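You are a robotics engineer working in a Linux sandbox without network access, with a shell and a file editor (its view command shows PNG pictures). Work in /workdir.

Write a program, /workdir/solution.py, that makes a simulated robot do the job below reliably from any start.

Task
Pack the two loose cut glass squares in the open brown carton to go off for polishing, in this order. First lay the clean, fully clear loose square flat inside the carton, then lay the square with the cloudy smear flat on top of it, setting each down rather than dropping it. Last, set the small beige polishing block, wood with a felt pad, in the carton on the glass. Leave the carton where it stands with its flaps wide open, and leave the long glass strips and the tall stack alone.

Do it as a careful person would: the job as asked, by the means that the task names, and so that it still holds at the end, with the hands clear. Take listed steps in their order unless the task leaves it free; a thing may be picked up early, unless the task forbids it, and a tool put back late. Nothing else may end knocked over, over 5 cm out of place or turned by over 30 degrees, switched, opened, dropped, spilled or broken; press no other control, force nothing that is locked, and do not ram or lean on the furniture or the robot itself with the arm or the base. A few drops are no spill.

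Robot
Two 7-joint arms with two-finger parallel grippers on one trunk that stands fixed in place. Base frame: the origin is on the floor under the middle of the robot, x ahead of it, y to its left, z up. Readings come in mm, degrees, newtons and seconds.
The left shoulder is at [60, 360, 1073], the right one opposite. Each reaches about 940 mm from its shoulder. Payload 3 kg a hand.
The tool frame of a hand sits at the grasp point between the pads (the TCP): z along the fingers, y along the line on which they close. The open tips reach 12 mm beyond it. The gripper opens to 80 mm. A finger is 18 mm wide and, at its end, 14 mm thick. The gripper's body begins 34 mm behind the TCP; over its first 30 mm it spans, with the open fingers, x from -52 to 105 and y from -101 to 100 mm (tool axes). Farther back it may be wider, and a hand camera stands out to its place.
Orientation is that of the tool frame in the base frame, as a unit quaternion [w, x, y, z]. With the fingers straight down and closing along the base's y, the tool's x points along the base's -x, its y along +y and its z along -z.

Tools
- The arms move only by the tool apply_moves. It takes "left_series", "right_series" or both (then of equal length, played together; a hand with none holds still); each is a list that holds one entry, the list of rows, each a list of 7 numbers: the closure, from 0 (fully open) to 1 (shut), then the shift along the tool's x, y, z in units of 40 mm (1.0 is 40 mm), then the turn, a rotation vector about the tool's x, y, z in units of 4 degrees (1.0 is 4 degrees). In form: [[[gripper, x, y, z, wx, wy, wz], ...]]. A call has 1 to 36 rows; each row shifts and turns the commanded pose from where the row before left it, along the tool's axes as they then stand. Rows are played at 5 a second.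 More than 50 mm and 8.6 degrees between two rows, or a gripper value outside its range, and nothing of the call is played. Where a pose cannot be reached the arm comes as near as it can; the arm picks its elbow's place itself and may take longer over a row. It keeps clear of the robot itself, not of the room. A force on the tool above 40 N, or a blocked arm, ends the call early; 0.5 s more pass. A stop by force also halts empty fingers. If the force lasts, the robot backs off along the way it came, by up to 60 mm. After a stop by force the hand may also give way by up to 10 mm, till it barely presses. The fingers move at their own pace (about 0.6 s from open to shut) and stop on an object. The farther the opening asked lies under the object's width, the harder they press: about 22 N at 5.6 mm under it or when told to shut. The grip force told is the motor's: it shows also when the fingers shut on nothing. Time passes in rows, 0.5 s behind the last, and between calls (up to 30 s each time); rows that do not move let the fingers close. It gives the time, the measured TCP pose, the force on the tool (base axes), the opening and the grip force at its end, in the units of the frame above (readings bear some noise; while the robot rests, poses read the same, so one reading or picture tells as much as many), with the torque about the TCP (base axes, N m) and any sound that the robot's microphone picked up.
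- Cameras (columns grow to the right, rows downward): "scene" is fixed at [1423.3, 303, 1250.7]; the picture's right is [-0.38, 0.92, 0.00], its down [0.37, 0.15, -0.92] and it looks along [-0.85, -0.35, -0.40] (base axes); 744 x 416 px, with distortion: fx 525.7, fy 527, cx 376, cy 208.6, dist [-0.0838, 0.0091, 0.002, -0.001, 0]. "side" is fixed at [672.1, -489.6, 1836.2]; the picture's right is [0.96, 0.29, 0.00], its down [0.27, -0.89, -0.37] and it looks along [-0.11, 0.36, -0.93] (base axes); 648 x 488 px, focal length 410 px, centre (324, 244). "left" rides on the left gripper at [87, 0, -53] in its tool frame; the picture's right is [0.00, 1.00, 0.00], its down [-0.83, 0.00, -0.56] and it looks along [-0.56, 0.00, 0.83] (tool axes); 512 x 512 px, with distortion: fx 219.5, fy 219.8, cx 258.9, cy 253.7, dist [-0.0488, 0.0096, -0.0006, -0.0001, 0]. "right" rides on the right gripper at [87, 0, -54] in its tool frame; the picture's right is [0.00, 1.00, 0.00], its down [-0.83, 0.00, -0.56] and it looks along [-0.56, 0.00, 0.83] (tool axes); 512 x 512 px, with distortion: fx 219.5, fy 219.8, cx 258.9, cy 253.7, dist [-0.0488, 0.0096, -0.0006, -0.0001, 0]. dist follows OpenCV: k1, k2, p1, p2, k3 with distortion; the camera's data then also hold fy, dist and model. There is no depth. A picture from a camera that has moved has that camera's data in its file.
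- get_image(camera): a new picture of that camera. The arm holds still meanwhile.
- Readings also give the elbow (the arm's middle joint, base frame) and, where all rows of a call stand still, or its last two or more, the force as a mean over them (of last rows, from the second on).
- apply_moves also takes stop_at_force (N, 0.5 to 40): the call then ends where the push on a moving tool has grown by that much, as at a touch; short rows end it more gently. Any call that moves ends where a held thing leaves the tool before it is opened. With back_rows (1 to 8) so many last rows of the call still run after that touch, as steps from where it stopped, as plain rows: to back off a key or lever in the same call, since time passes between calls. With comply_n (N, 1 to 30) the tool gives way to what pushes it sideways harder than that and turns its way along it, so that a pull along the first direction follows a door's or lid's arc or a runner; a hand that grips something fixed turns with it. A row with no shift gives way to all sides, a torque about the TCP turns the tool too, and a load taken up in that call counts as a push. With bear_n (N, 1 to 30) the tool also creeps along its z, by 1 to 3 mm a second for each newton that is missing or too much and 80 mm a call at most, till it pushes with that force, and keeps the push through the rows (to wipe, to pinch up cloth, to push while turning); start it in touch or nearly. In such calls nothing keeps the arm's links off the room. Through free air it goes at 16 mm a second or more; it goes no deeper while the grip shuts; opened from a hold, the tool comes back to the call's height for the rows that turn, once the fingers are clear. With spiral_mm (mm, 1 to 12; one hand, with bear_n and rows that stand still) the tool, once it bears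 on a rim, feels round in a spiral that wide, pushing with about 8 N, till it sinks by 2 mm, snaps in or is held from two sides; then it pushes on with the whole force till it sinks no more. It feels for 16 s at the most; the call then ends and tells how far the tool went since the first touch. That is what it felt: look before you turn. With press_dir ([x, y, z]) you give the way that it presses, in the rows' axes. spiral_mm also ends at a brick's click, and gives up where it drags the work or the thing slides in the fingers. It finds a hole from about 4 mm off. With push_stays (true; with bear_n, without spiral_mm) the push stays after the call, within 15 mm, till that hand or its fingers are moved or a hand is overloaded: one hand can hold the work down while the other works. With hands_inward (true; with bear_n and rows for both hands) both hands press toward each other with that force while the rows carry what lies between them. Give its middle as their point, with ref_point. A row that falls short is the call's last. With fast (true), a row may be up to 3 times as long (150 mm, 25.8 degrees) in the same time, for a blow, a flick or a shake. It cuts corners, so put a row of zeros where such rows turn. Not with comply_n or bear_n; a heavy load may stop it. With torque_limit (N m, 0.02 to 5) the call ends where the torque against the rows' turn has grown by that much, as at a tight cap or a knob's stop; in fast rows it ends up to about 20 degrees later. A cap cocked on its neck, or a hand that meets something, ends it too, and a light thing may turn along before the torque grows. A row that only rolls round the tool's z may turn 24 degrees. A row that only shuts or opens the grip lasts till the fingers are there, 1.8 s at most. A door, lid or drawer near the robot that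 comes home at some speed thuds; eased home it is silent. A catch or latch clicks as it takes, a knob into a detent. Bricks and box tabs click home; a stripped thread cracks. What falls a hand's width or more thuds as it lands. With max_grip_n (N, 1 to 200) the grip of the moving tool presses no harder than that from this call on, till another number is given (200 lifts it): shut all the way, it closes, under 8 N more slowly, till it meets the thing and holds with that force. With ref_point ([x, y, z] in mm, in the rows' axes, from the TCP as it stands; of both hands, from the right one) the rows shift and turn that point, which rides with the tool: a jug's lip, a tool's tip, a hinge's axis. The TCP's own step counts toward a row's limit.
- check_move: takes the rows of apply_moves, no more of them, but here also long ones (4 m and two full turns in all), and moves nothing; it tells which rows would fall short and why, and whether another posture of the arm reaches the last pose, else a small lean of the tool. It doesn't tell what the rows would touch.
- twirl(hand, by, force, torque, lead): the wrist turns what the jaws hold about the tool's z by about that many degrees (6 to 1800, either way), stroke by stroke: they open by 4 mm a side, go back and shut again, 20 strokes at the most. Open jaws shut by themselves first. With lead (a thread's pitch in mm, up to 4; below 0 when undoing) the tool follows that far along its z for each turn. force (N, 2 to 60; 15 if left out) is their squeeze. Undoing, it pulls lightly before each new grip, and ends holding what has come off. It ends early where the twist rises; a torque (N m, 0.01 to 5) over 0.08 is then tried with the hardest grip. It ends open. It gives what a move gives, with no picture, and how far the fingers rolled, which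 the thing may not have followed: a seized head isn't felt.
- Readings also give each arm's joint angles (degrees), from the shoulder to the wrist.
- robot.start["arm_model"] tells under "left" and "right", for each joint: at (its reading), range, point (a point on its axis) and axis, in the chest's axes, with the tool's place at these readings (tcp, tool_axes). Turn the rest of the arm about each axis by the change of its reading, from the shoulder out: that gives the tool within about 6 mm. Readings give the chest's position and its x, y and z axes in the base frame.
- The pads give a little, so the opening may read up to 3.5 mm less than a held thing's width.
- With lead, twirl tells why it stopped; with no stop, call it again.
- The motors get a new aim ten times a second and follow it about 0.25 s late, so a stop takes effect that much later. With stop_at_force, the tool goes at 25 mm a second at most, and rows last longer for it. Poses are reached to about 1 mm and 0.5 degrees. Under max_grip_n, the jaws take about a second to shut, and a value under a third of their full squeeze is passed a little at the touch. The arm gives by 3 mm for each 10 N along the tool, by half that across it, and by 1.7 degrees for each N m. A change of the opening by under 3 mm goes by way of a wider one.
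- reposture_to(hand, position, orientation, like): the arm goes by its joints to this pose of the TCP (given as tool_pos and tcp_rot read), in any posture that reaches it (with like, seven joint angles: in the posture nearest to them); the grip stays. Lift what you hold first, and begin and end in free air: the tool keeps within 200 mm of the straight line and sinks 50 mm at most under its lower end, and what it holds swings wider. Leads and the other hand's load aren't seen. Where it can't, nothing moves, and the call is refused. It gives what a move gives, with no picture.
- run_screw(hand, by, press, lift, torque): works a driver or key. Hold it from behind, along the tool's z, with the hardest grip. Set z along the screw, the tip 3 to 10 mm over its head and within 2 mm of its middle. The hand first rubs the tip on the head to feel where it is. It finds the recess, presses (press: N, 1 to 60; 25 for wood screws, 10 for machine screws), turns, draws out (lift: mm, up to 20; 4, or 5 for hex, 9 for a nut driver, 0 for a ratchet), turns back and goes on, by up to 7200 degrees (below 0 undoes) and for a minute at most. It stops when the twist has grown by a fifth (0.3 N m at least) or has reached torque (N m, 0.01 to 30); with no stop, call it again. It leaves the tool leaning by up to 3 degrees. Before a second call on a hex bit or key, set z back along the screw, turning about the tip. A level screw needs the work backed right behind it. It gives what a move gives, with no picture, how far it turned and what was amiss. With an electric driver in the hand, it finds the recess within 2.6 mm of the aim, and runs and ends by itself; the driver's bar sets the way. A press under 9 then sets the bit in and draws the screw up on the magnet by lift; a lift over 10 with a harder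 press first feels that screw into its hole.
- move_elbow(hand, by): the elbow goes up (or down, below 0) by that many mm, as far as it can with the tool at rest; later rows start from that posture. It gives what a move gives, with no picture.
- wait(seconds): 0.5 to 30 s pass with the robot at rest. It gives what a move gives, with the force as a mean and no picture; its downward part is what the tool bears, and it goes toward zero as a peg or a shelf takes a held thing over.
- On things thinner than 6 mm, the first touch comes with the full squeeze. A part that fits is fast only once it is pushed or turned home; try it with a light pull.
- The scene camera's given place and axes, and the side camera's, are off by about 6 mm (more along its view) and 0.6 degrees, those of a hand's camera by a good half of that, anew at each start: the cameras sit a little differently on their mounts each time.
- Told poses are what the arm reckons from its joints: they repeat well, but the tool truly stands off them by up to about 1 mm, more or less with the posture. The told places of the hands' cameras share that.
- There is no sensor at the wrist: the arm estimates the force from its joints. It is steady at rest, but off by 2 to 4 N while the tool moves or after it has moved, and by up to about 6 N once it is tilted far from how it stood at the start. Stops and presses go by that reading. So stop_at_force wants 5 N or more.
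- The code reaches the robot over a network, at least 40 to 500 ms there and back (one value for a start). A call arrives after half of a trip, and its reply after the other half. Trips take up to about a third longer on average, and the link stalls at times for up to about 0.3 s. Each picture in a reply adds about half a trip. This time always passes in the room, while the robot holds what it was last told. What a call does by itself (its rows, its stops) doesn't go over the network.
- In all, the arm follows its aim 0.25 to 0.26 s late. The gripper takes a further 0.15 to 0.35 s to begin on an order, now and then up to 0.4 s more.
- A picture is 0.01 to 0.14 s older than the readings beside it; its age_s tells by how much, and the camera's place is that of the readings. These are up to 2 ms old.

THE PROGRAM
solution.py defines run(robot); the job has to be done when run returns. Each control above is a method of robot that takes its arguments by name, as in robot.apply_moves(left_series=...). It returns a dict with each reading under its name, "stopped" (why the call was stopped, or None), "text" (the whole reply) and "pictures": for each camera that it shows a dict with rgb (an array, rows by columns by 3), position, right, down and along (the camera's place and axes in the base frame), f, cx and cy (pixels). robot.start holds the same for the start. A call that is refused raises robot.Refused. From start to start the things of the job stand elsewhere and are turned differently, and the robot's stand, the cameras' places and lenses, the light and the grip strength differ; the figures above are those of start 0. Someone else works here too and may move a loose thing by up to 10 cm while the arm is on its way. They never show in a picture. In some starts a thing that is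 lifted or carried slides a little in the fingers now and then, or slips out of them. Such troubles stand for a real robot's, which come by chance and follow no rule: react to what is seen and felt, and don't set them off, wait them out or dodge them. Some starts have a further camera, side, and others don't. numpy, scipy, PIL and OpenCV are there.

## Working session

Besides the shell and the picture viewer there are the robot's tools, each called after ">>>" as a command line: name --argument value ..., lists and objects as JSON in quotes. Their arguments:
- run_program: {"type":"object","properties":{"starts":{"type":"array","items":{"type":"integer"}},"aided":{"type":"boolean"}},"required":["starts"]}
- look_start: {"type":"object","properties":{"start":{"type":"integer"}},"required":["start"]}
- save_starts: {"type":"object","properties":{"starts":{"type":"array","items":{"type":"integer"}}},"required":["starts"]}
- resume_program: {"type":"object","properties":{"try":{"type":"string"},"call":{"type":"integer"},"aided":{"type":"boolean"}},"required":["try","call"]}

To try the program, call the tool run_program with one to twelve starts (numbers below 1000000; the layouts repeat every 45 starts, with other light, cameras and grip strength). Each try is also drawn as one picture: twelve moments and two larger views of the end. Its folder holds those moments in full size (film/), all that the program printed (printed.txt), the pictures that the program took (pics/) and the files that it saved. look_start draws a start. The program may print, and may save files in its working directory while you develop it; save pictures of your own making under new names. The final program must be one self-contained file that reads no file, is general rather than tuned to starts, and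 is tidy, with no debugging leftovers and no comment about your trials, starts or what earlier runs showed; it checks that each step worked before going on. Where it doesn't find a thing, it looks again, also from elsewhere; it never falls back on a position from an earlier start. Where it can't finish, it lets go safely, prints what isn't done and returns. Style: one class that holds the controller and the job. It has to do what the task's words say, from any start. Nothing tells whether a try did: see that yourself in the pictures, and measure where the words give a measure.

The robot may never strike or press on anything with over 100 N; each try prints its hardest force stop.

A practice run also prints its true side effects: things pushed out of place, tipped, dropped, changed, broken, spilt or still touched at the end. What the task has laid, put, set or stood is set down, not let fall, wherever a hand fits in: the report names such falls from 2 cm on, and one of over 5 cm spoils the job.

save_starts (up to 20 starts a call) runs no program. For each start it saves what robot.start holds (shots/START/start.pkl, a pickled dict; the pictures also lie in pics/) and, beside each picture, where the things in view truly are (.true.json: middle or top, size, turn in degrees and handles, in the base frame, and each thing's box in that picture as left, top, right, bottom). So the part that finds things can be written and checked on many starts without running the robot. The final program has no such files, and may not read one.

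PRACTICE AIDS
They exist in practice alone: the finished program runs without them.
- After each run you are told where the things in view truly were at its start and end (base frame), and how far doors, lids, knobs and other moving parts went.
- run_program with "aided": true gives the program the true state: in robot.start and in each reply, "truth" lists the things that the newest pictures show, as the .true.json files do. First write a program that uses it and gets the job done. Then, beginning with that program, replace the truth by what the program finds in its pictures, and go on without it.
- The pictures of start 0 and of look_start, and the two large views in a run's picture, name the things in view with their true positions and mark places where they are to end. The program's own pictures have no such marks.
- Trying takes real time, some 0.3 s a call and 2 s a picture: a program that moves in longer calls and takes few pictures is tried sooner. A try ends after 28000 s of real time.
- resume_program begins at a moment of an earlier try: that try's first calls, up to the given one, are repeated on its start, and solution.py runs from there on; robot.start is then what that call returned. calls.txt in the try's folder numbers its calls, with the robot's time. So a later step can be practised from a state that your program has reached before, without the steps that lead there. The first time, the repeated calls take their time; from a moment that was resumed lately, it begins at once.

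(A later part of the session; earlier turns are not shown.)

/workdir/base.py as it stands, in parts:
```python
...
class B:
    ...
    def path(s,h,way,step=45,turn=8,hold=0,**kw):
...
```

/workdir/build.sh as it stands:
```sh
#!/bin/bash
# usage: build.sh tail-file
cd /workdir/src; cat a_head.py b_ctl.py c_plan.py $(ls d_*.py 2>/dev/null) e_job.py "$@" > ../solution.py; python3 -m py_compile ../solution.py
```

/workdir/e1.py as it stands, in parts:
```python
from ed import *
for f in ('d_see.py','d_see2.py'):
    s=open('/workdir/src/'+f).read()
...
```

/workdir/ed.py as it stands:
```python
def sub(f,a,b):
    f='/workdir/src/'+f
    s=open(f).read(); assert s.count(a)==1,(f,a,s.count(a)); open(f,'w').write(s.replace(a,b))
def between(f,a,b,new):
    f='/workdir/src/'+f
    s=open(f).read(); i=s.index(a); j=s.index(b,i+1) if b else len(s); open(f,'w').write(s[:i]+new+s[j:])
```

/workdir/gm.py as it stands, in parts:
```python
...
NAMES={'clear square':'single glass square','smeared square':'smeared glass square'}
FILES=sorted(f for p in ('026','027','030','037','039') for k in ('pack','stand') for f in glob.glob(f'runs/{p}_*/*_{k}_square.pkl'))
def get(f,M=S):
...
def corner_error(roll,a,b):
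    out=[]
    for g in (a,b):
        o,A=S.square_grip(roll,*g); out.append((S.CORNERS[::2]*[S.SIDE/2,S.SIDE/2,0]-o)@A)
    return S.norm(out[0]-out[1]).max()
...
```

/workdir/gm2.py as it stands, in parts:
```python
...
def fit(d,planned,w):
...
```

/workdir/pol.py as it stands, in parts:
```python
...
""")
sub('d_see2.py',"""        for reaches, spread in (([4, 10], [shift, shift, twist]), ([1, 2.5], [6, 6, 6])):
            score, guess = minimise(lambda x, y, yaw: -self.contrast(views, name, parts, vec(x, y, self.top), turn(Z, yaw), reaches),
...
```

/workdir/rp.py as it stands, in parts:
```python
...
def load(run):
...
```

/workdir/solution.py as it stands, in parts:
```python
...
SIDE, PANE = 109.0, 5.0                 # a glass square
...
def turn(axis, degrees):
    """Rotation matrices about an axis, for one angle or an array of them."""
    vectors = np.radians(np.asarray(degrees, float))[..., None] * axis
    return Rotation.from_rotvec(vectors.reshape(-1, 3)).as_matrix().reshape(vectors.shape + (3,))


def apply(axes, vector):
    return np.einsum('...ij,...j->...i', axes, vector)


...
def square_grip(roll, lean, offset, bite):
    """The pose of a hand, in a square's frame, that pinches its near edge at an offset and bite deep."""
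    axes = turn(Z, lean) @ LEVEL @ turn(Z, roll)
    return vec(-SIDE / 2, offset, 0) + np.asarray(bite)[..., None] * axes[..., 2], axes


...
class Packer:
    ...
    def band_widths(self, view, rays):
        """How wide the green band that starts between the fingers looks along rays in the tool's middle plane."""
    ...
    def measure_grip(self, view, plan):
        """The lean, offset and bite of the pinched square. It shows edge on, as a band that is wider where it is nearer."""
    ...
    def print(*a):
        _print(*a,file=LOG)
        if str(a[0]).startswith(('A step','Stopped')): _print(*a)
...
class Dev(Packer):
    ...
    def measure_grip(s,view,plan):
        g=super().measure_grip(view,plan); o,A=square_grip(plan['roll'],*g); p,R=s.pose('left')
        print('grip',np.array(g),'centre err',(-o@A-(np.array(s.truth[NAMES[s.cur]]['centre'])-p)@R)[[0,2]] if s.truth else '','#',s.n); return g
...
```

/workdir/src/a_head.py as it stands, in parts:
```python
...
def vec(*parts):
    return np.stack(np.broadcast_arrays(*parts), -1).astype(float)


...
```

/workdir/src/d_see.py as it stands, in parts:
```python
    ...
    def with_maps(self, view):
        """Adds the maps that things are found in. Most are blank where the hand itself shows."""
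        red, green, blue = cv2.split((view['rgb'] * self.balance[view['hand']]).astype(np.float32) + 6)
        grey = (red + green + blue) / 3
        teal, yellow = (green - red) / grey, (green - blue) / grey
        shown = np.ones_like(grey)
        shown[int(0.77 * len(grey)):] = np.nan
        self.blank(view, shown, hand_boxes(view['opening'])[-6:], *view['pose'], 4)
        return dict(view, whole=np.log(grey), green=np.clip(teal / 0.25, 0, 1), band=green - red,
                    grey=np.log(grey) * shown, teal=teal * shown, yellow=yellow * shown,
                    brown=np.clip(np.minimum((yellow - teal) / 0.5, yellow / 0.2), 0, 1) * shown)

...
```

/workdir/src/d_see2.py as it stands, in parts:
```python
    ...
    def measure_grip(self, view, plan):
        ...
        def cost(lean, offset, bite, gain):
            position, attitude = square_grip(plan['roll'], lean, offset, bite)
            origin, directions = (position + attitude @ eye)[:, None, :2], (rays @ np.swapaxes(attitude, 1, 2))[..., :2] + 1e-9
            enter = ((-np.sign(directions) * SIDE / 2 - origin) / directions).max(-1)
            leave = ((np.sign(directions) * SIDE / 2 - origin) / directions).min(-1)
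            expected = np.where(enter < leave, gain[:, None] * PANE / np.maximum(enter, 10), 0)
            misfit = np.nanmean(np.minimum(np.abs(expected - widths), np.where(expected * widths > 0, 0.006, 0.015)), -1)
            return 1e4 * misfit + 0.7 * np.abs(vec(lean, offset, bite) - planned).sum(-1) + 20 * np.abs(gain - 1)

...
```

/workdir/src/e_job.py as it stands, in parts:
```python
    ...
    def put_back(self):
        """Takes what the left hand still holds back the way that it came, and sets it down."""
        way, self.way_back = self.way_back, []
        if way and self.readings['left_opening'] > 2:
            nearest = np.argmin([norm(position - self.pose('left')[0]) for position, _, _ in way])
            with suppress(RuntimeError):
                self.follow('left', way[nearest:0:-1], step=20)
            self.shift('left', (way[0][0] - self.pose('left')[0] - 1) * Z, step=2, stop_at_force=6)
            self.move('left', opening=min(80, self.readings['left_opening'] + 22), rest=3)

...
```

```bash
cd /workdir && cat runs/041_start84/log.txt | cut -c1-220 | head -150; cat src/z_alt.py | tail -12
```

```text
   fit carton find_carton 0.16 [ 0.5 -0.8  0.2] # 6
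   fit carton find_carton 0.16 [ 0.5 -0.7  0.2] # 6
   fit block block_in 0.34 [ 0.6 -0.2  0.1] # 6
survey top 799.0 edge 500 carton [ 0.5 -0.7  0.2] block [ 0.6 -0.2  0.1] [array([ 0.3, -0.9, -0.1]), array([-0. , -0.4, -0.2])] 5
   fit carton carton_in 0.33 [ 0.4 -0.2  0. ] # 9
avoid [180, 180, 180]
plan 42.6 [252.    0.   28.6 -22.2  13.5  74.2  63.9  36.8  49.3   0. ]
square clear square [ 633.7 -218.5   46.8] err [ 0.7 -0.5 -0.2] expected [ 633.3 -218.9   46.9] # 10
touch plan [ 633.7 -218.5   46.8] [ 518.  -218.5   46.8] yaw -0 pitch 14 st 559
   touch z 819.0 [-0.6, 0.3, 0.6]
   there [ 2.8  2.8  5.3 13.5] [ 0.1 -0.7 -0.3] # 11
   drag z 818.8 [6.9, -1.1, 13.4]
square clear square [ 519.7 -217.5   40.5] err [ 0.7 -0.5  0.5] expected [ 517.5 -218.7   46.8] # 12
touch plan [ 519.7 -217.5   40.5] [ 580.  -202.7   51.4] yaw 8 pitch 14 st 512
   touch z 818.9 [-1.2, 0.8, 0.3]
   there [ 2.5  2.7  4.5 13.6] [ 0.4 -0.6  0.2] # 13
   drag z 818.8 [-7.0, -2.8, 15.3]
square clear square [ 578.2 -204.4   53.7] err [ 0.2 -0.4 -0.3] expected [ 579.5 -202.3   40.5] # 14
touch plan [ 578.2 -204.4   53.7] [ 520.6 -204.4   53.7] yaw -0 pitch 14 st 509
   touch z 819.0 [-0.7, 0.2, 0.2]
   there [ 1.7  3.8  8.3 13.2] [ 0.1 -1.  -0.3] # 15
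   drag z 818.7 [6.7, 1.8, 11.9]
square clear square [ 521.2 -204.9   53.8] err [ 1.2 -0.9 -0.2] expected [ 521.  -204.9   53.7] # 16
pack_   t 117 inhand [-6.  -0.1 43.5] yaw 144.0 tilt 0 [821.0, 826.0] carton [-0.4  0.2 -0. ] op 5.0 st 542
pack_   t 118 inhand [-6.3 -0.3 43. ] yaw 144.0 tilt 22 [828.0, 873.0] carton [-0.4  0.2 -0. ] op 5.0 st 536
grip [ 29.  -22.   13.5] centre err [-1.   2.1] # 17
plan 40.0 [252.    0.   29.  -22.   13.5  72.5  64.   37.   46.9   0. ]
pack_   t 125 inhand [-5.9  0.6 43.6] yaw 72.0 tilt 62 [916.0, 1014.0] carton [-0.4  0.2 -0. ] op 5.0 st 709
   fit carton carton_in 0.21 [-0.3  0.2  0.1] # 18
grip [ 22.1 -20.5  13.5] centre err [4.4 1.1] # 18
plan 91.8 [252.    0.   22.1 -20.5  13.5  75.   64.   32.2  45.4   0. ]
A step failed: the clear square lies badly in the fingers.
put_b   t 137 inhand [-5.7  0.2 43.2] yaw 144.0 tilt 0 [822.0, 828.0] carton [-0.4  0.2 -0. ] op 5.0 st 543
put_b   t 140 inhand [-5.5  0.4 42.8] yaw 144.0 tilt 0 [800.0, 805.0] carton [-0.4  0.2 -0. ] op 5.0 st 553
put_b   t 143 inhand [-5.6 -0.6 42.8] yaw 144.0 tilt 0 [800.0, 805.0] carton [-0.4  0.2 -0. ] op 26.7 st 553
withd   t 144 inhand [-6.1  1.4 73.3] yaw 144.0 tilt 0 [800.0, 805.0] carton [-0.4  0.2 -0. ] op 26.7 st 538
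withd   t 146 inhand [ -5.6 -80.2  93.8] yaw 144.0 tilt 0 [800.0, 805.0] carton [-0.4  0.2 -0. ] op 26.7 st 498
   fit carton carton_in 0.32 [0.1 0.  0.1] # 19
PACKED clear square False [0, [800.0, 805.0]]
   fit carton carton_in 0.39 [-0.  -0.2  0.2] # 20
PACKED clear square False [0, [800.0, 805.0]]
plan 42.1 [252.2   0.   28.1 -22.5  13.7  74.9  64.   36.4  47.3   0. ]
square clear square [ 523.2 -205.5   53.5] err [ 1.2 -0.5 -0.5] expected [ 521.2 -204.9   53.8] # 21
pack_   t 190 inhand [-5.8  0.5 44.6] yaw 144.0 tilt 0 [821.0, 826.0] carton [ 0.   0.2 -0.2] op 5.0 st 542
pack_   t 192 inhand [-6.3  0.3 44.6] yaw 144.0 tilt 22 [827.0, 873.0] carton [ 0.   0.2 -0.2] op 5.0 st 536
grip [ 28.1 -21.8  13.7] centre err [-0.2  0. ] # 22
plan 41.1 [252.2   0.   28.1 -21.8  13.7  75.   64.   36.3  45.1   0. ]
pack_   t 198 inhand [-6.2  0.3 44.4] yaw 73.0 tilt 63 [913.0, 1013.0] carton [ 0.   0.2 -0.2] op 5.0 st 709
   fit carton carton_in 0.21 [-0.8  0.2  0.2] # 23
grip [ 21.7 -20.5  13.7] centre err [4.7 0.9] # 23
plan 92.9 [252.2   0.   21.7 -20.5  13.7  75.   64.   32.   46.    0. ]
A step failed: the clear square lies badly in the fingers.
put_b   t 211 inhand [-6.3 -0.3 44.6] yaw 144.0 tilt 0 [823.0, 829.0] carton [ 0.   0.2 -0.2] op 5.0 st 539
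put_b   t 214 inhand [-5.2  0.4 44. ] yaw 144.0 tilt 0 [800.0, 806.0] carton [ 0.   0.2 -0.2] op 5.0 st 550
put_b   t 217 inhand [-5.2 -0.6 44. ] yaw 144.0 tilt 0 [800.0, 805.0] carton [ 0.   0.2 -0.2] op 26.7 st 550
withd   t 218 inhand [-5.4  0.2 74.1] yaw 144.0 tilt 0 [800.0, 805.0] carton [ 0.   0.2 -0.2] op 26.7 st 534
withd   t 220 inhand [ -5.5 -78.2  94.5] yaw 144.0 tilt 0 [800.0, 805.0] carton [ 0.   0.2 -0.2] op 26.7 st 495
   fit carton carton_in 0.33 [-0.6  0.3  0. ] # 24
PACKED clear square False [0, [800.0, 805.0]]
   fit carton carton_in 0.38 [-0.3  0.4  0.2] # 25
PACKED clear square False [0, [800.0, 805.0]]
plan 42.1 [252.2   0.   28.  -22.6  14.   74.7  64.   36.3  51.8   0.1]
square clear square [ 522.7 -204.8   53.6] err [ 0.7 -0.8 -0.4] expected [ 523.2 -205.5   53.5] # 26
pack_   t 264 inhand [-5.8  0.1 43.7] yaw 144.0 tilt 0 [821.0, 826.0] carton [ 0.3 -0.4 -0.2] op 5.0 st 541
pack_   t 266 inhand [-5.4  0.3 43.8] yaw 144.0 tilt 22 [828.0, 873.0] carton [ 0.3 -0.4 -0.2] op 5.0 st 534
grip [ 28.7 -22.   14. ] centre err [-1.4  0.6] # 27
plan 39.7 [252.2   0.   28.7 -22.   14.   72.3  64.   36.7  45.4   0. ]
pack_   t 273 inhand [-5.7  0.4 43.5] yaw 73.0 tilt 63 [913.0, 1013.0] carton [ 0.3 -0.4 -0.2] op 5.0 st 709
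   fit carton carton_in 0.21 [-0.9  0.2  0.1] # 28
grip [ 22.3 -20.7  14. ] centre err [4.1 0.7] # 28
plan 86.0 [252.2   0.   22.3 -20.7  14.   75.   64.   32.4  44.4   0. ]
    stand_square left hand out of reach, approached as far as the arm can: row 2 (row 2: the arm is stretched; short by 5.0 mm and 1.0 degrees)
   SHORT stand_square left [910.3 119.9 969.8] [905.6 121.2 984.3] [-1.4, 79.0, 57.4, 24.5, -29.0, 62.1, -179.8]
A step failed: the left hand fell short of [910. 120. 970.].
    put_back left hand out of reach, approached as far as the arm can: row 1 (row 1: the arm is stretched; short by 15.0 mm and 3.0 degrees)
   SHORT put_back left [ 479.8 -192.7  824.2] [906.  121.6 983.9] [-1.4, 79.1, 57.6, 24.5, -29.0, 62.0, -179.9]
put_b T t 287 inhand [-5.1  0.2 43.8] yaw 67.0 tilt 63 [804.0, 907.0] carton [ 0.3 -0.4 -0.2] op 5.0 st 719
put_b   t 289 inhand [-6.6 -2.5 46.9] yaw 73.0 tilt 55 [804.0, 896.0] carton [ 0.3 -0.4 -0.2] op 27.1 st 719
withd   t 291 inhand [-21.5 -28.7 109.3] yaw 74.0 tilt 0 [804.0, 809.0] carton [ 0.3 -0.4 -0.2] op 26.7 st 709
withd   t 294 inhand [-50.2 -65.3 195.3] yaw 74.0 tilt 0 [804.0, 809.0] carton [ 0.3 -0.4 -0.2] op 26.7 st 704
   fit carton carton_in 0.33 [-0.1  0.3  0.2] # 29
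PACKED clear square True [0, [804.0, 809.0]]
avoid [0, 0, 0]
plan 37.7 [252.2   0.   28.2 -22.5  13.9  74.9  64.   31.8  58.6   0. ]
square smeared square [ 619.  -515.7    4.6] err [ 0.  -0.7 -0.4] expected [ 619.  -515.4    4.8] # 30
touch plan [ 619.  -515.7    4.6] [ 580.  -270.   -38.2] yaw 69 pitch 14 st 476
   touch z 819.0 [0.2, -0.3, -0.4]
   there [ 0.   4.8  8.7 15. ] [-0.5  0.4 -0.3] # 31
   drag z 818.9 [-0.6, -4.9, 10.1]
square smeared square [ 583.5 -271.2   51.9] err [ 0.5 -0.2 -0.1] expected [ 579.4 -277.3    4.6] # 32
touch plan [ 583.5 -271.2   51.9] [ 519.7 -271.2   51.9] yaw 0 pitch 14 st 500
   touch z 819.0 [-1.3, 0.5, -1.0]
   there [ 1.1  2.3  3.4 14.6] [ 0.1 -0.6 -0.7] # 33
   drag z 818.8 [6.5, -0.7, 10.6]
square smeared square [ 519.9 -272.2   52. ] err [-0.1 -0.2  0. ] expected [ 519.8 -270.6   51.9] # 34
pack_   t 368 inhand [-6.1 -0.4 44.4] yaw 52.0 tilt 0 [821.0, 826.0] carton [ 0.1 -0.3 -0.2] op 5.0 st 593
pack_   t 370 inhand [-5.7 -0.1 44.1] yaw 52.0 tilt 22 [827.0, 873.0] carton [ 0.1 -0.3 -0.2] op 5.0 st 588
grip [ 28.6 -22.5  13.9] centre err [-0.7  0.7] # 35
plan 35.4 [252.2   0.   28.6 -22.5  13.9  72.6  64.   32.2  55.8   0. ]
pack_   t 377 inhand [-4.9  0.5 44.3] yaw -18.0 tilt 63 [917.0, 1017.0] carton [ 0.1 -0.3 -0.2] op 5.0 st 710
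   fit carton carton_in 0.22 [-0.4  0.3  0.1] # 36
grip [ 21.8 -21.2  13.9] centre err [4.3 0.3] # 36
plan 86.8 [252.2   0.   21.8 -21.2  13.9  75.   64.   27.9  47.5   0. ]
A step failed: the smeared square lies badly in the fingers.
   SHORT put_back left [ 477.1 -258.8  824.3] [ 478.8 -261.5  826.9] [60.7, 56.7, 8.9, 91.0, -122.9, 77.9, 59.2]
put_b   t 390 inhand [-5.1 -0.1 44.7] yaw 52.0 tilt 0 [824.0, 830.0] carton [ 0.1 -0.3 -0.2] op 5.0 st 595
put_b   t 393 inhand [-5.1  0.4 44.1] yaw 52.0 tilt 0 [800.0, 805.0] carton [ 0.1 -0.3 -0.2] op 5.0 st 604
put_b   t 396 inhand [-5.1 -0.4 44.1] yaw 52.0 tilt 0 [800.0, 805.0] carton [ 0.1 -0.3 -0.2] op 26.7 st 604
withd   t 397 inhand [-5.5  1.  74.2] yaw 52.0 tilt 0 [800.0, 805.0] carton [ 0.1 -0.3 -0.2] op 26.7 st 590
withd   t 399 inhand [ -4.7 -80.1  94.8] yaw 52.0 tilt 0 [800.0, 805.0] carton [ 0.1 -0.3 -0.2] op 26.7 st 553
    park left hand out of reach, approached as far as the arm can: row 11 (row 11: joint 5 at its end (1 is at the shoulder); short by 7.0 mm and 3.0 degrees)
   SHORT park left [ 500.   209.8 1093. ] [ 441.1 -172.3 1057. ] [50.6, 8.3, 5.9, 127.8, -163.4, 44.0, 56.5]
   fit carton carton_in 0.32 [ 0.1 -0.3  0. ] # 37
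PACKED smeared square False [0, [800.0, 805.0]]
   fit carton carton_in 0.38 [-0.4 -0.3  0.2] # 38
PACKED smeared square False [0, [800.0, 805.0]]
plan 37.7 [252.2   0.   28.2 -22.3  14.   75.   64.   31.9  57.2   0. ]
square smeared square [ 522.9 -274.7   52. ] err [ 0.9 -0.7 -0. ] expected [ 519.9 -272.2   52. ] # 39
pack_   t 443 inhand [-6.   0.2 44.9] yaw 52.0 tilt 0 [821.0, 826.0] carton [ 0.4  0.3 -0.2] op 5.0 st 596
pack_   t 445 inhand [-5.6  0.2 44.5] yaw 52.0 tilt 22 [827.0, 873.0] carton [ 0.4  0.3 -0.2] op 5.0 st 590
grip [ 28.4 -21.9  14. ] centre err [-1.1 -0.1] # 40
plan 35.2 [252.2   0.   28.4 -21.9  14.   74.7  63.9  32.   54.3   0. ]
   SHORT pack_square left [ 903.7  121.3 1005.3] [ 901.7  123.8 1005.2] [-13.4, 72.8, 62.4, 47.0, -35.1, 51.3, -172.7]
pack_   t 452 inhand [-5.9  0.2 44.2] yaw -17.0 tilt 63 [918.0, 1018.0] carton [ 0.4  0.3 -0.2] op 5.0 st 706
   fit carton carton_in 0.22 [-0.4  0.2  0.2] # 41
grip [ 20.5 -20.4  14. ] centre err [ 6. -0.] # 41
plan 99.1 [252.2   0.   20.5 -20.4  14.   75.   64.   27.2  48.3   0. ]
A step failed: the smeared square lies badly in the fingers.
   SHORT put_back left [ 479.3 -260.9  824.3] [ 476.8 -260.6  827. ] [59.9, 56.4, 9.7, 91.8, -123.8, 78.3, 59.4]
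put_b   t 465 inhand [-5.6 -0.2 44.9] yaw 52.0 tilt 0 [824.0, 830.0] carton [ 0.4  0.3 -0.2] op 5.0 st 592
put_b   t 469 inhand [-6.   0.4 44.7] yaw 52.0 tilt 0 [800.0, 805.0] carton [ 0.4  0.3 -0.2] op 5.0 st 602
put_b   t 471 inhand [-6.  -0.4 44.7] yaw 52.0 tilt 0 [800.0, 805.0] carton [ 0.4  0.3 -0.2] op 26.7 st 602
withd   t 472 inhand [-5.9  0.8 74.9] yaw 52.0 tilt 0 [800.0, 805.0] carton [ 0.4  0.3 -0.2] op 26.7 st 587
withd   t 474 inhand [ -7.  -79.6  95. ] yaw 52.0 tilt 0 [800.0, 805.0] carton [ 0.4  0.3 -0.2] op 26.7 st 549
    park left hand out of reach, approached as far as the arm can: row 11 (row 11: joint 5 at its end (1 is at the shoulder); short by 7.0 mm and 4.0 degrees)
   SHORT park left [ 500.   209.8 1093. ] [ 439.8 -170.4 1057.1] [49.6, 7.9, 6.8, 128.2, -164.0, 43.8, 56.8]
   SHORT look_into_carton left [ 852.1  129.5 1019.6] [ 853.3  132.3 1019.8] [3.7, 48.6, 20.8, 60.6, -18.7, 55.4, -161.9]
   fit carton carton_in 0.33 [-0.2  0.5  0.1] # 42
PACKED smeared square False [0, [800.0, 805.0]]
   fit carton carton_in 0.39 [-0.1  0.   0.2] # 43
PACKED smeared square False [0, [800.0, 805.0]]
plan 37.8 [252.2   0.   28.3 -22.4  13.9  74.3  64.   31.9  58.6   0. ]
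square smeared square [ 521.8 -274.5   52. ] err [ 0.8 -0.5 -0. ] expected [ 522.9 -274.7   52. ] # 44
pack_   t 519 inhand [-5.8 -0.2 44. ] yaw 52.0 tilt 0 [820.0, 825.0] carton [ 0.1 -0.  -0.2] op 5.0 st 595
pack_   t 521 inhand [-5.9  0.  45. ] yaw 52.0 tilt 22 [828.0, 873.0] carton [ 0.1 -0.  -0.2] op 5.0 st 589
grip [ 28.3 -22.4  13.9] centre err [-0.2 -0.4] # 45
plan 35.2 [252.2   0.   28.3 -22.4  13.9  74.3  64.   31.9  57.    0. ]
pack_   t 528 inhand [-5.3  0.4 44.3] yaw -17.0 tilt 62 [918.0, 1018.0] carton [ 0.1 -0.  -0.2] op 5.0 st 708
   fit carton carton_in 0.21 [-0.7 -0.2  0.2] # 46
grip [ 21.  -21.1  13.9] centre err [5.5 0.2] # 46
        if not s.truth: return print(tag,'t %.0f'%s.readings['t'],'op',s.readings['left_opening'])
        g=s.truth[NAMES[s.cur]]; p,R=s.pose('left')
        print(tag.ljust(7),'t %.0f'%s.readings['t'],'inhand',(np.array(g['centre'])-p)@R,'yaw',g['yaw'],'tilt',g['tilt'],g['foot_top_z'],'carton',-s.err('carton',s.carton),'op',s.readings['left_opening'],'st %.0f'%s.stretch('left',p,R)[0])
def run(robot):
    d=Dev(robot); d.run(); print('end t',d.readings['t'],'calls',d.calls)
def pack_square(s,n):
    s.cur=n
    if not s.rolls_tried:
        yaws=[s.carton[2]+s.end] if s.packed else [s.carton[2],s.carton[2]+180]
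        s.rolls_tried=[Packer.plan_laying(s,yaws,(0,180))[1]['roll']]*3; print('avoid',s.rolls_tried)
    return Packer.pack_square(s,n)
Dev.pack_square=pack_square
```

```bash
cd /workdir && python3 t7.py 39 38 30 33 2>&1 | cut -c1-200
```

```text
layout 39 (yaw roll lean offset bite steep slope last opening short)
  c 44 [252.   0.  27. -23.   5.  75.  64.  35.  50.   0.] st 714@0 room 2.5@11 j -186
  c 41 [ 72. 180. -26.  24.  14.  71.  64.  35.  47.   0.] st 714@0 room 2.6@11 j -178
     [0, 0, 0] c 38 [ 72. 180. -26.  24.  14.  71.  64.  35.  47.   0.] st 714@0 room 2.5@11 j -177
     [0, 0, 3] c 41 [ 72. 180. -26.  24.  17.  72.  64.  35.  49.   0.] st 715@0 room 2.5@11 j -178
     [0, 0, -3] c 38 [ 72. 180. -26.  24.  11.  69.  64.  35.  47.   0.] st 713@0 room 2.5@11 j -177
     [3, 0, 0] c 58 [ 72. 180. -23.  24.  14.  75.  64.  33.  45.   0.] st 721@0 room 2.5@11 j -179
     [-3, 0, 0] c 42 [ 72. 180. -29.  24.  14.  68.  64.  39.  45.   0.] st 707@0 room 2.5@11 j -177
     [0, 4, 0] c 41 [ 72. 180. -26.  28.  14.  68.  64.  38.  45.   0.] st 710@0 room 2.5@10 j -177
     [0, -4, 0] c 49 [ 72. 180. -26.  20.  14.  74.  64.  35.  44.   0.] st 718@0 room 2.5@11 j -178
layout 38 (yaw roll lean offset bite steep slope last opening short)
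  c 43 [32.  0.  1. 38.  5. 53. 54. 32. 55. 10.] st 714@3 room 2.5@9 j -40
  c 42 [ 32. 180.  -4.  37.   5.  52.  58.  29.  14.  10.] st 714@8 room 2.5@11 j -201
     [0, 0, 0] c 37 [ 32. 180.  -4.  37.   5.  51.  58.  29.  14.  10.] st 714@8 room 2.6@3 j -201
     [0, 0, 3] c 50 [ 32. 180.  -4.  37.   8.  51.  58.  27.  14.  10.] st 714@3 room -0.4@3 j -201
     [0, 0, -3] c 35 [ 32. 180.  -4.  37.   2.  51.  57.  29.  14.   5.] st 714@3 room 2.5@3 j -201
     [3, 0, 0] c 37 [ 32. 180.  -1.  37.   5.  51.  56.  29.  15.   9.] st 714@8 room 2.6@11 j -201
     [-3, 0, 0] c 47 [ 32. 180.  -7.  37.   5.  51.  58.  29.  15.  10.] st 713@8 room 0.5@3 j -201
     [0, 4, 0] c 41 [ 32. 180.  -4.  41.   5.  53.  58.  28.  15.  10.] st 714@3 room 1.7@3 j -201
     [0, -4, 0] c 38 [ 32. 180.  -4.  33.   5.  51.  57.  29.  14.  10.] st 714@3 room 2.5@3 j -201
layout 30 (yaw roll lean offset bite steep slope last opening short)
  c 81 [ 32.   0. -18.  38.   5.  55.  64.  27.  44.   0.] st 714@3 room -6.7@2 j -35
  c 53 [ 32. 180. -10.  37.   5.  52.  57.  31.  15.  10.] st 714@3 room 0.9@3 j -201
     [0, 0, 0] c 48 [ 32. 180. -10.  37.   5.  52.  57.  31.  16.  10.] st 714@3 room 0.9@3 j -201
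     [0, 0, 3] c 64 [ 32. 180. -10.  37.   8.  51.  58.  28.  16.  10.] st 714@3 room -3.0@3 j -201
     [0, 0, -3] c 42 [ 32. 180. -10.  37.   2.  53.  57.  34.  14.  10.] st 714@8 room 2.5@10 j -201
     [3, 0, 0] c 51 [ 32. 180.  -7.  37.   5.  50.  55.  29.  14.  10.] st 714@3 room 0.1@3 j -201
     [-3, 0, 0] c 53 [ 32. 180. -13.  37.   5.  54.  59.  31.  21.  10.] st 714@3 room -0.1@3 j -201
     [0, 4, 0] c 56 [ 32. 180. -10.  41.   5.  53.  59.  31.  14.  10.] st 714@3 room -0.8@3 j -201
     [0, -4, 0] c 54 [ 32. 180. -10.  33.   5.  51.  56.  29.  16.  10.] st 714@3 room -0.6@3 j -201
layout 33 (yaw roll lean offset bite steep slope last opening short)
  c 40 [-80.   0.  19. -28.   5.  61.  61.  32.  33.   0.] st 714@3 room 2.4@11 j -166
  c 93 [-80. 180.  21. -38.   8.  70.  63.  31.  41.   0.] st 714@3 room -4.1@7 j 19
     [0, 0, 0] c 34 [-80.   0.  19. -28.   5.  61.  64.  30.  44.   1.] st 714@3 room 2.5@10 j -166
     [0, 0, 3] c 37 [-80.   0.  19. -28.   8.  62.  64.  30.  46.   7.] st 714@3 room 2.5@11 j -166
     [0, 0, -3] c 33 [-80.   0.  19. -28.   2.  62.  64.  30.  45.   0.] st 714@3 room 2.5@10 j -166
     [3, 0, 0] c 37 [-80.   0.  22. -28.   5.  64.  64.  34.  46.   0.] st 712@3 room 2.5@11 j -164
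     [-3, 0, 0] c 36 [-80.   0.  16. -28.   5.  58.  64.  29.  37.   8.] st 714@3 room 2.5@11 j -169
     [0, 4, 0] c 36 [-80.   0.  19. -24.   5.  60.  64.  30.  41.   6.] st 714@3 room 2.5@11 j -167
     [0, -4, 0] c 36 [-80.   0.  19. -32.   5.  63.  64.  33.  45.   0.] st 713@3 room 2.5@11 j -165
```

```bash
cd /workdir && cat > g3.py <<'EOF'
from gm import *
from solution import *
import matplotlib; matplotlib.use('Agg'); import matplotlib.pyplot as plt
fs=sys.argv[1:]
fig,ax=plt.subplots(2,len(fs),figsize=(5*len(fs),10),squeeze=False)
for k,f in enumerate(fs):
    P,v,plan,true=get(f)
    eye=P.mount['left'][0]*[1,0,1]
    ang=np.arange(-np.degrees(np.arctan2(eye[0]-22,-34-eye[2])),14,0.25)
    rays=apply(turn(Y,ang),Z); w=P.band_widths(v,rays)
    g=P.measure_grip(v,dict(plan,lean=true[0],offset=true[1],bite=true[2]))
    def exp(g):
        position,attitude=square_grip(plan['roll'],*g)
        origin,directions=(position+attitude@eye)[None,:2],(rays@attitude.T)[...,:2]+1e-9
        enter=((-np.sign(directions)*SIDE/2-origin)/directions).max(-1); leave=((np.sign(directions)*SIDE/2-origin)/directions).min(-1)
        return np.where(enter<leave,PANE/np.maximum(enter,10),0)
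    ax[0,k].imshow(v['rgb']); ax[1,k].plot(ang,w,'.',ang,exp(true),'g',ang,exp(g),'r'); ax[0,k].set_title(f'{true} {g}')
plt.tight_layout(); plt.savefig('v/a.png',dpi=80)
EOF
python3 -c "import matplotlib" ; ls runs/041_start84/*.pkl | sed -n 15,20p; python3 g3.py runs/041_start84/17_pack_square.pkl runs/041_start84/18_stand_square.pkl runs/041_start84/41_stand_square.pkl
```

```text
runs/041_start84/15_slide.pkl
runs/041_start84/16_find_square.pkl
runs/041_start84/17_pack_square.pkl
runs/041_start84/18_stand_square.pkl
runs/041_start84/19_look_into_carton.pkl
runs/041_start84/20_look_into_carton.pklTraceback (most recent call last):
  File "<string>", line 1, in <module>
    import matplotlib
ModuleNotFoundError: No module named 'matplotlib'
Traceback (most recent call last):
  File "/workdir/g3.py", line 3, in <module>
    import matplotlib; matplotlib.use('Agg'); import matplotlib.pyplot as plt
    ^^^^^^^^^^^^^^^^^
ModuleNotFoundError: No module named 'matplotlib'
```

```bash
cd /workdir && cat > g3.py <<'EOF'
from gm import *
from solution import *
fs=sys.argv[1:]; cols=[]
for k,f in enumerate(fs):
    P,v,plan,true=get(f)
    eye=P.mount['left'][0]*[1,0,1]
    ang=np.arange(-np.degrees(np.arctan2(eye[0]-22,-34-eye[2])),14,0.25)
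    rays=apply(turn(Y,ang),Z); w=P.band_widths(v,rays)
    g=P.measure_grip(v,dict(plan,lean=true[0],offset=true[1],bite=true[2]))
    def exp(g):
        position,attitude=square_grip(plan['roll'],*g)
        origin,directions=(position+attitude@eye)[None,:2],(rays@attitude.T)[...,:2]+1e-9
        enter=((-np.sign(directions)*SIDE/2-origin)/directions).max(-1); leave=((np.sign(directions)*SIDE/2-origin)/directions).min(-1)
        return np.where(enter<leave,PANE/np.maximum(enter,10),0)
    im=np.full((400,512,3),255,np.uint8)
    for y,c in ((exp(true),(0,160,0)),(exp(g),(0,0,255)),(w,(0,0,0))):
        for i,q in enumerate(y):
            if np.isfinite(q): cv2.circle(im,(int(i*500/len(y))+5,int(390-q*2500)),1,c,-1)
    print(f,true,g)
    cols.append(np.vstack([v['rgb'][...,::-1],im]))
cv2.imwrite('v/a.png',np.hstack(cols))
EOF
python3 g3.py runs/041_start84/17_pack_square.pkl runs/041_start84/18_stand_square.pkl runs/041_start84/41_stand_square.pkl
```

```text
runs/041_start84/17_pack_square.pkl [ 28.4 -22.4  15.9] [ 28.7 -22.4  15.9]
runs/041_start84/18_stand_square.pkl [ 28.2 -22.6  15.1] [ 22.1 -20.9  15.1]
runs/041_start84/41_stand_square.pkl [ 27.4 -21.6  14.1] [ 20.4 -20.5  14.1]
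```

View /workdir/v/a.png

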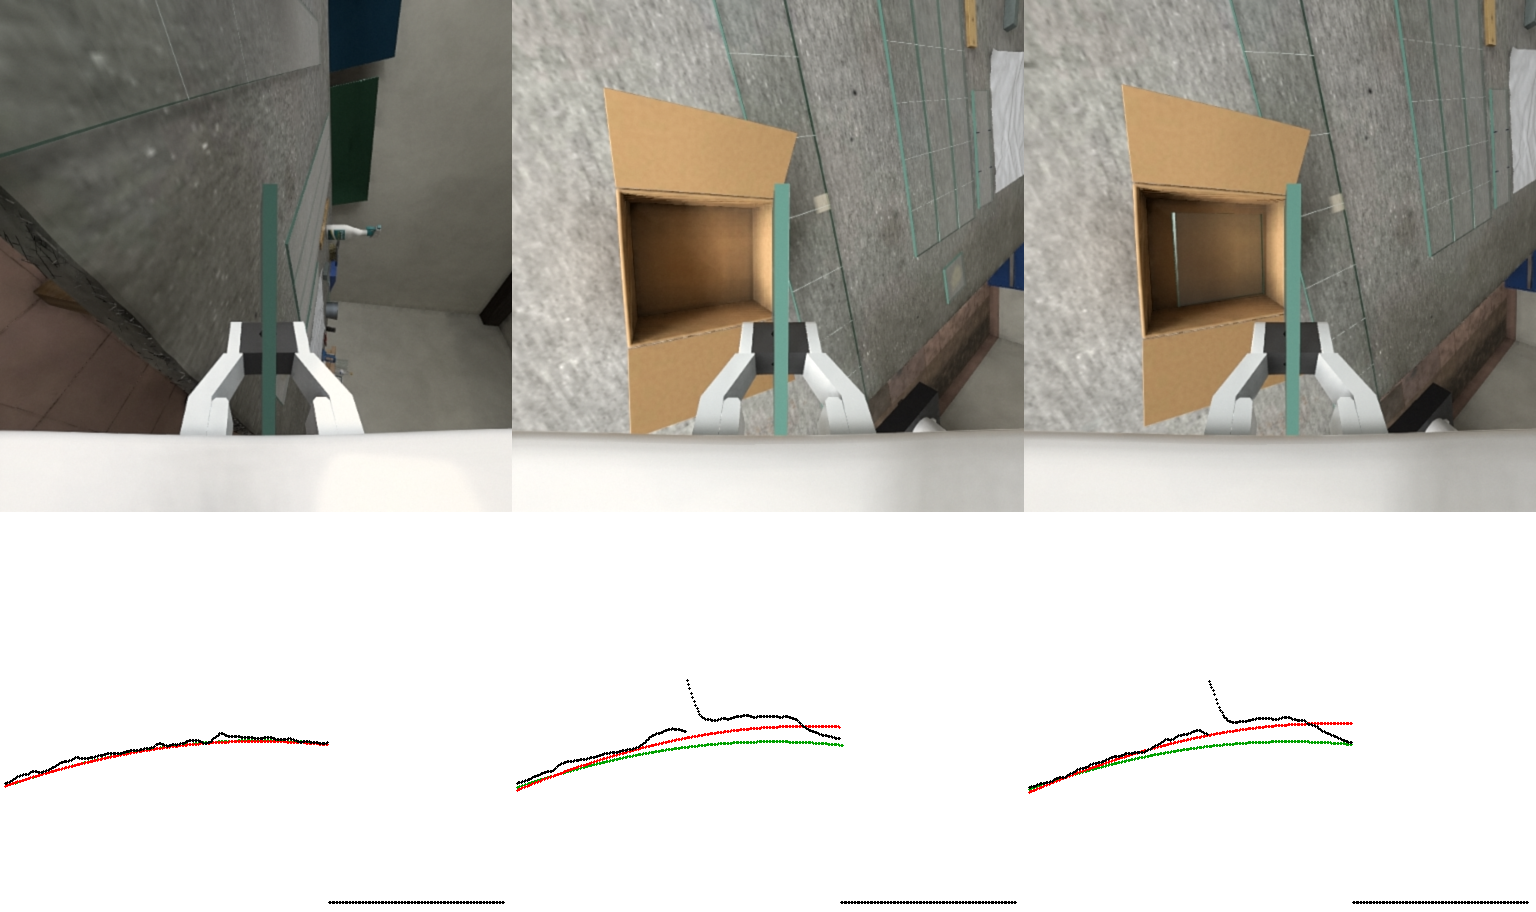

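```bash
cd /workdir && cat > g4.py <<'EOF'
from gm import *
P,v,plan,true=get(sys.argv[1])
c=v['rgb'][170:350,240:305,::-1]
b=np.clip(v['band'][170:350,240:305]*1.5+128,0,255).astype(np.uint8)
cv2.imwrite('v/a.png',cv2.resize(np.hstack([c,np.dstack([b]*3)]),None,fx=6,fy=6,interpolation=cv2.INTER_NEAREST))
for r in (190,230,260,290,310,340,400):
    print(r); print(v['rgb'][r,257:284].T)
EOF
python3 g4.py runs/041_start84/18_stand_square.pkl
```

```text
190
[[189 188 187 181 163 136 122 114 111 110 110 111 111 109 109 109 110 110 112 119 122  93  90  94  99 103 101]
 [152 151 152 151 148 146 154 160 161 161 160 160 160 159 159 160 160 160 159 157 145 102  91  93  96 100  99]
 [105 104 105 107 111 120 137 145 146 147 146 147 146 146 145 145 146 145 145 144 134  94  83  85  89  92  91]]
230
[[244 243 221 141 112 113 117 114 111 111 111 111 111 109 108 109 109 110 116 126  83  68  74  77  81  79  78]
 [196 200 190 130 120 138 155 161 162 161 162 162 163 161 160 159 160 160 162 162 103  75  75  75  78  77  77]
 [143 148 146  97  96 119 139 147 147 147 147 147 147 146 145 145 146 145 148 150  92  66  66  67  71  69  68]]
260
[[248 249 225 143 111 114 117 114 112 111 111 111 111 111 111 111 111 110 116 123  86  75  80  80  84  92  96]
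 [202 207 195 131 121 142 158 163 163 162 163 162 162 162 162 162 162 160 161 156 103  80  80  79  82  90  94]
 [146 154 150  98  96 122 142 147 148 148 148 147 147 148 147 147 147 146 148 145  93  72  73  72  75  83  88]]
290
[[226 233 217 144 109 114 117 114 112 111 111 111 111 111 112 111 112 113 121 137 114 112 118 105 109 138 157]
 [183 193 189 135 119 142 159 162 163 164 163 162 163 162 163 163 163 161 162 168 135 134 145 127 122 143 159]
 [132 144 147 103  97 123 142 147 149 148 148 148 149 148 149 149 148 147 149 156 125 124 133 116 113 136 153]]
310
[[129 149 154 123 100 109 118 115 112 112 111 111 112 111 111 111 112 114 121 130 122 122 125 123 120 116 114]
 [ 99 122 134 116 111 136 159 163 163 163 162 163 164 163 163 163 163 163 161 154 131 123 124 123 121 121 130]
 [ 68  91 107  96  95 122 144 148 148 148 148 148 148 148 147 148 149 148 147 144 124 117 118 117 115 114 121]]
340
[[ 68  67  67  63  68  99 119 116 112 112 112 112 112 112 112 111 111 115 120  87  59  59  61  61  62  61  61]
 [ 67  66  67  67  80 126 159 163 162 163 163 163 163 164 163 161 161 163 159 112  68  60  60  60  61  60  60]
 [ 65  65  64  63  74 116 147 150 147 148 149 149 149 149 148 147 147 149 147 102  63  58  58  57  58  58  57]]
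400
[[173 171 169 164 135 118 117 114 113 112 111 111 112 112 112 114 114 118 128 148 156 154 150 150 163 168 159]
 [173 170 168 167 148 144 158 161 162 163 162 162 163 162 163 165 163 158 153 158 156 150 144 145 159 164 156]
 [165 162 160 158 137 132 145 147 148 148 147 147 148 148 149 150 149 144 141 148 145 139 135 135 149 156 150]]
```

View /workdir/v/a.png

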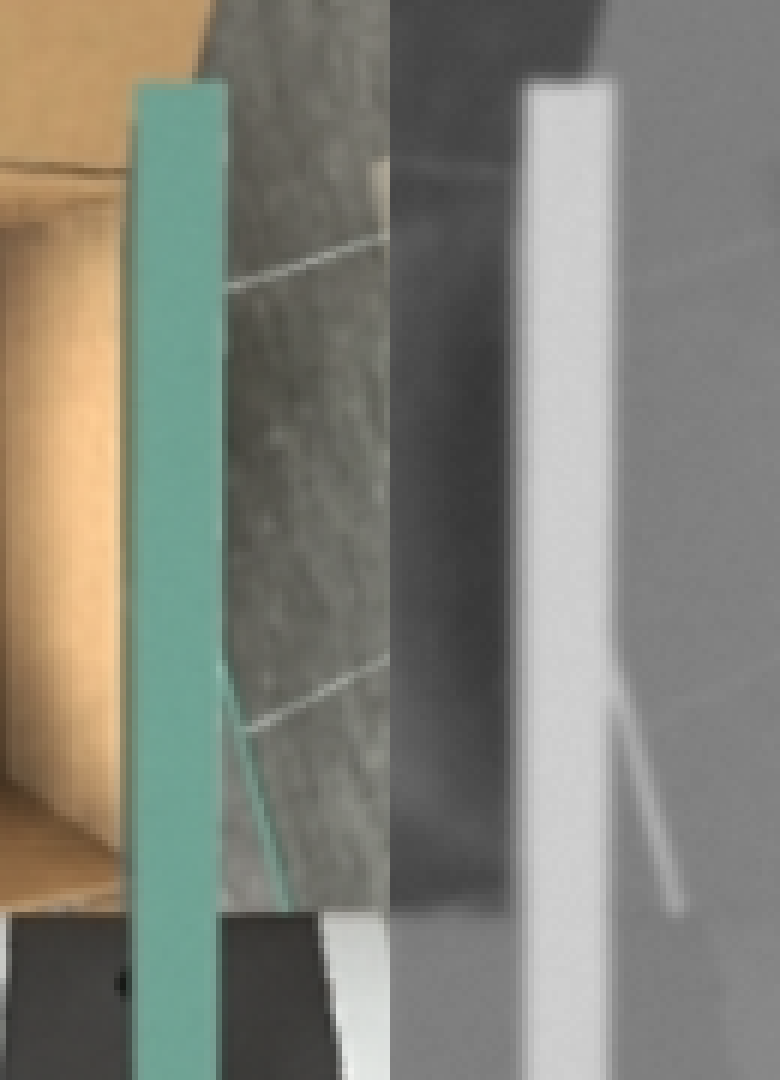

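```bash
cd /workdir && sed -i "s/('026','027','030','037','039')/('026','027','030','037','039','040','041')/" gm.py && cat > gm3.py <<'EOF'
from gm import *
from solution import *
from gm2 import fit
from multiprocessing import Pool
CL=(-999,-0.5,-0.25,0,0.25)
def prep(f):
    P,v,plan,true=get(f)
    eye=P.mount['left'][0]*[1,0,1]
    rays=apply(turn(Y,np.arange(-np.degrees(np.arctan2(eye[0]-22,-34-eye[2])),14,0.25)),Z)
    peak=np.percentile(v['band'][330:400,230:290],90)
    return [(eye,rays,P.band_widths(dict(v,band=np.maximum(v['band'],c*peak)),rays),plan['roll'],true) for c in CL]
def one(a):
    i,k,slide,w=a; d=D[i][k]; rng=np.random.default_rng(i)
    prior=d[4]+rng.normal(0,[0.6,1,1])+slide*rng.uniform([-10,-5,0],[10,5,8])
    return corner_error(d[3],fit(d,prior,w),d[4])
if __name__=='__main__':
    if not os.path.exists('/tmp/gm3.pkl'):
        with Pool() as p: pickle.dump(p.map(prep,FILES),open('/tmp/gm3.pkl','wb'))
    D=pickle.load(open('/tmp/gm3.pkl','rb')); print(len(D))
    with Pool() as p:
      for w in eval(sys.argv[1]):
        for k,c in enumerate(CL):
            print(w,c,*[np.percentile(p.map(one,[(i,k,s,w) for i in range(len(D))]),[50,75,90,98,100]) for s in (0,1)],flush=True)
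EOF
sed -i 's/^from multiprocessing/import os\nfrom multiprocessing/' gm3.py; nproc; time OMP_NUM_THREADS=1 python3 gm3.py "[(0.7,0.7,0.7,20)]"
```

```text
2
297
(0.7, 0.7, 0.7, 20) -999 [ 1.7  2.8  4.4 13.2 17.5] [ 2.8  5.8  9.2 19.3 23.3]
(0.7, 0.7, 0.7, 20) -0.5 [ 1.8  2.8  5.  11.5 13.6] [ 3.1  6.2  9.3 16.4 21.7]
(0.7, 0.7, 0.7, 20) -0.25 [ 1.8  2.7  4.6  8.  12.1] [ 3.2  6.2  9.3 13.7 22.9]
(0.7, 0.7, 0.7, 20) 0 [ 1.7  2.8  4.3  8.7 17.1] [ 3.7  6.4  8.6 13.1 22.9]
(0.7, 0.7, 0.7, 20) 0.25 [ 2.   3.2  5.1  9.1 24.5] [ 4.2  6.2  8.8 13.3 24. ]
real	1m27.591s
user	2m47.867s
sys	0m3.217s
```

```bash
cd /workdir && cp -r src src_old5 && python3 - <<'EOF'
from ed import sub
sub('d_see.py',"band=green - red,","band=np.maximum(green - red, -10),")
sub('e_job.py',"way[nearest:0:-1]","way[max(nearest - 1, 1):0:-1]")
EOF
./build.sh z_alt.py; rm /tmp/gm3.pkl; sed -i 's/^CL=.*/CL=(-999,)/' gm3.py; OMP_NUM_THREADS=1 python3 gm3.py "[(0.7,0.7,0.7,20),(1,0.7,0.7,20),(1.3,0.7,0.7,20),(1,0.7,0.7,5),(1,0.7,0.7,50),(1,0.4,0.4,20)]"; python3 gm.py
```

```text
297
(0.7, 0.7, 0.7, 20) -999 [ 1.7  2.7  5.1  7.  11.3] [ 3.1  6.3  8.9 13.6 22.8]
(1, 0.7, 0.7, 20) -999 [ 1.7  2.5  3.9  6.1 11.2] [ 3.4  6.4  9.1 15.  22.8]
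(1.3, 0.7, 0.7, 20) -999 [ 1.6  2.4  3.3  5.3 11.2] [ 3.5  6.6  9.7 16.5 22.8]
(1, 0.7, 0.7, 5) -999 [ 1.7  2.5  3.9  5.9 11.9] [ 3.9  6.8  9.5 16.1 22.8]
(1, 0.7, 0.7, 50) -999 [ 1.7  2.8  4.3  6.9 11.2] [ 2.5  4.7  8.9 12.4 22.8]
(1, 0.4, 0.4, 20) -999 [ 1.6  2.6  4.1  6.6 11.3] [ 2.7  5.1  8.8 15.1 22.8]
297 [ 1.2  2.4  4.2  5.8  7.3 11.2]
027_start63/28_stand 11.2 [-8.6  9.4 15.9] [ 7.1 -8.6 -1.3]
041_start84/74_stand 8.6 [ 20.7 -36.9   5.3] [-3.4 -0.   0.1]
030_start70/19_stand 7.8 [-3.5  4.  14.6] [ 4.6 -2.5 -0. ]
041_start84/56_stand 7.3 [ 29.1 -23.3  15.7] [-3.7  1.6  0. ]
041_start116/30_stand 7.1 [ 25.9 -12.5  10.2] [ 4.3 -4.8  0. ]
041_start117/24_stand 6.9 [-5.6 39.1 12.3] [ 2.9  0.  -0.7]
030_start76/17_stand 6.9 [-4.1  3.7 14.3] [ 4.  -3.4 -1.6]
041_start84/66_stand 6.8 [ 28.3 -22.   14.8] [-3.2  1.   0. ]
041_start84/61_stand 6.7 [ 26.9 -20.7  13.5] [-2.9  0.   0. ]
026_start57/24_stand 6.7 [-5.1  4.4 14.2] [ 4.5 -5.   0. ]
041_start84/23_stand 6.4 [ 27.9 -22.3  15. ] [-3.1  0.9  0. ]
041_start84/41_stand 6.4 [ 27.4 -21.6  14.1] [-2.9  0.6  0. ]
```

```bash
cd /workdir && python3 - <<'EOF'
from ed import sub
sub('d_see2.py',"0.7 * np.abs(vec(lean, offset, bite) - planned).sum(-1) + 20 * np.abs(gain - 1)","np.abs(vec(lean, offset, bite) - planned) @ [1, 0.7, 0.7] + 35 * np.abs(gain - 1)")
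EOF
./build.sh z_alt.py; python3 gm.py | head -8
```

```text
297 [ 1.1  2.1  3.4  4.5  6.6 11.2]
027_start63/28_stand 11.2 [-8.6  9.4 15.9] [ 7.1 -8.7 -1.1]
030_start70/19_stand 6.9 [-3.5  4.  14.6] [ 4.3 -2.6  0. ]
026_start57/24_stand 6.7 [-5.1  4.4 14.2] [ 4.3 -5.2 -0. ]
041_start84/61_stand 6.6 [ 26.9 -20.7  13.5] [-2.8 -0.   0. ]
041_start116/30_stand 6.4 [ 25.9 -12.5  10.2] [ 3.7 -4.6 -0. ]
030_start76/17_stand 6.0 [-4.1  3.7 14.3] [ 3.2 -3.1 -2.2]
037_start38/14_pack 5.7 [-2.6 37.8  6.1] [0.  5.7 0.6]
```

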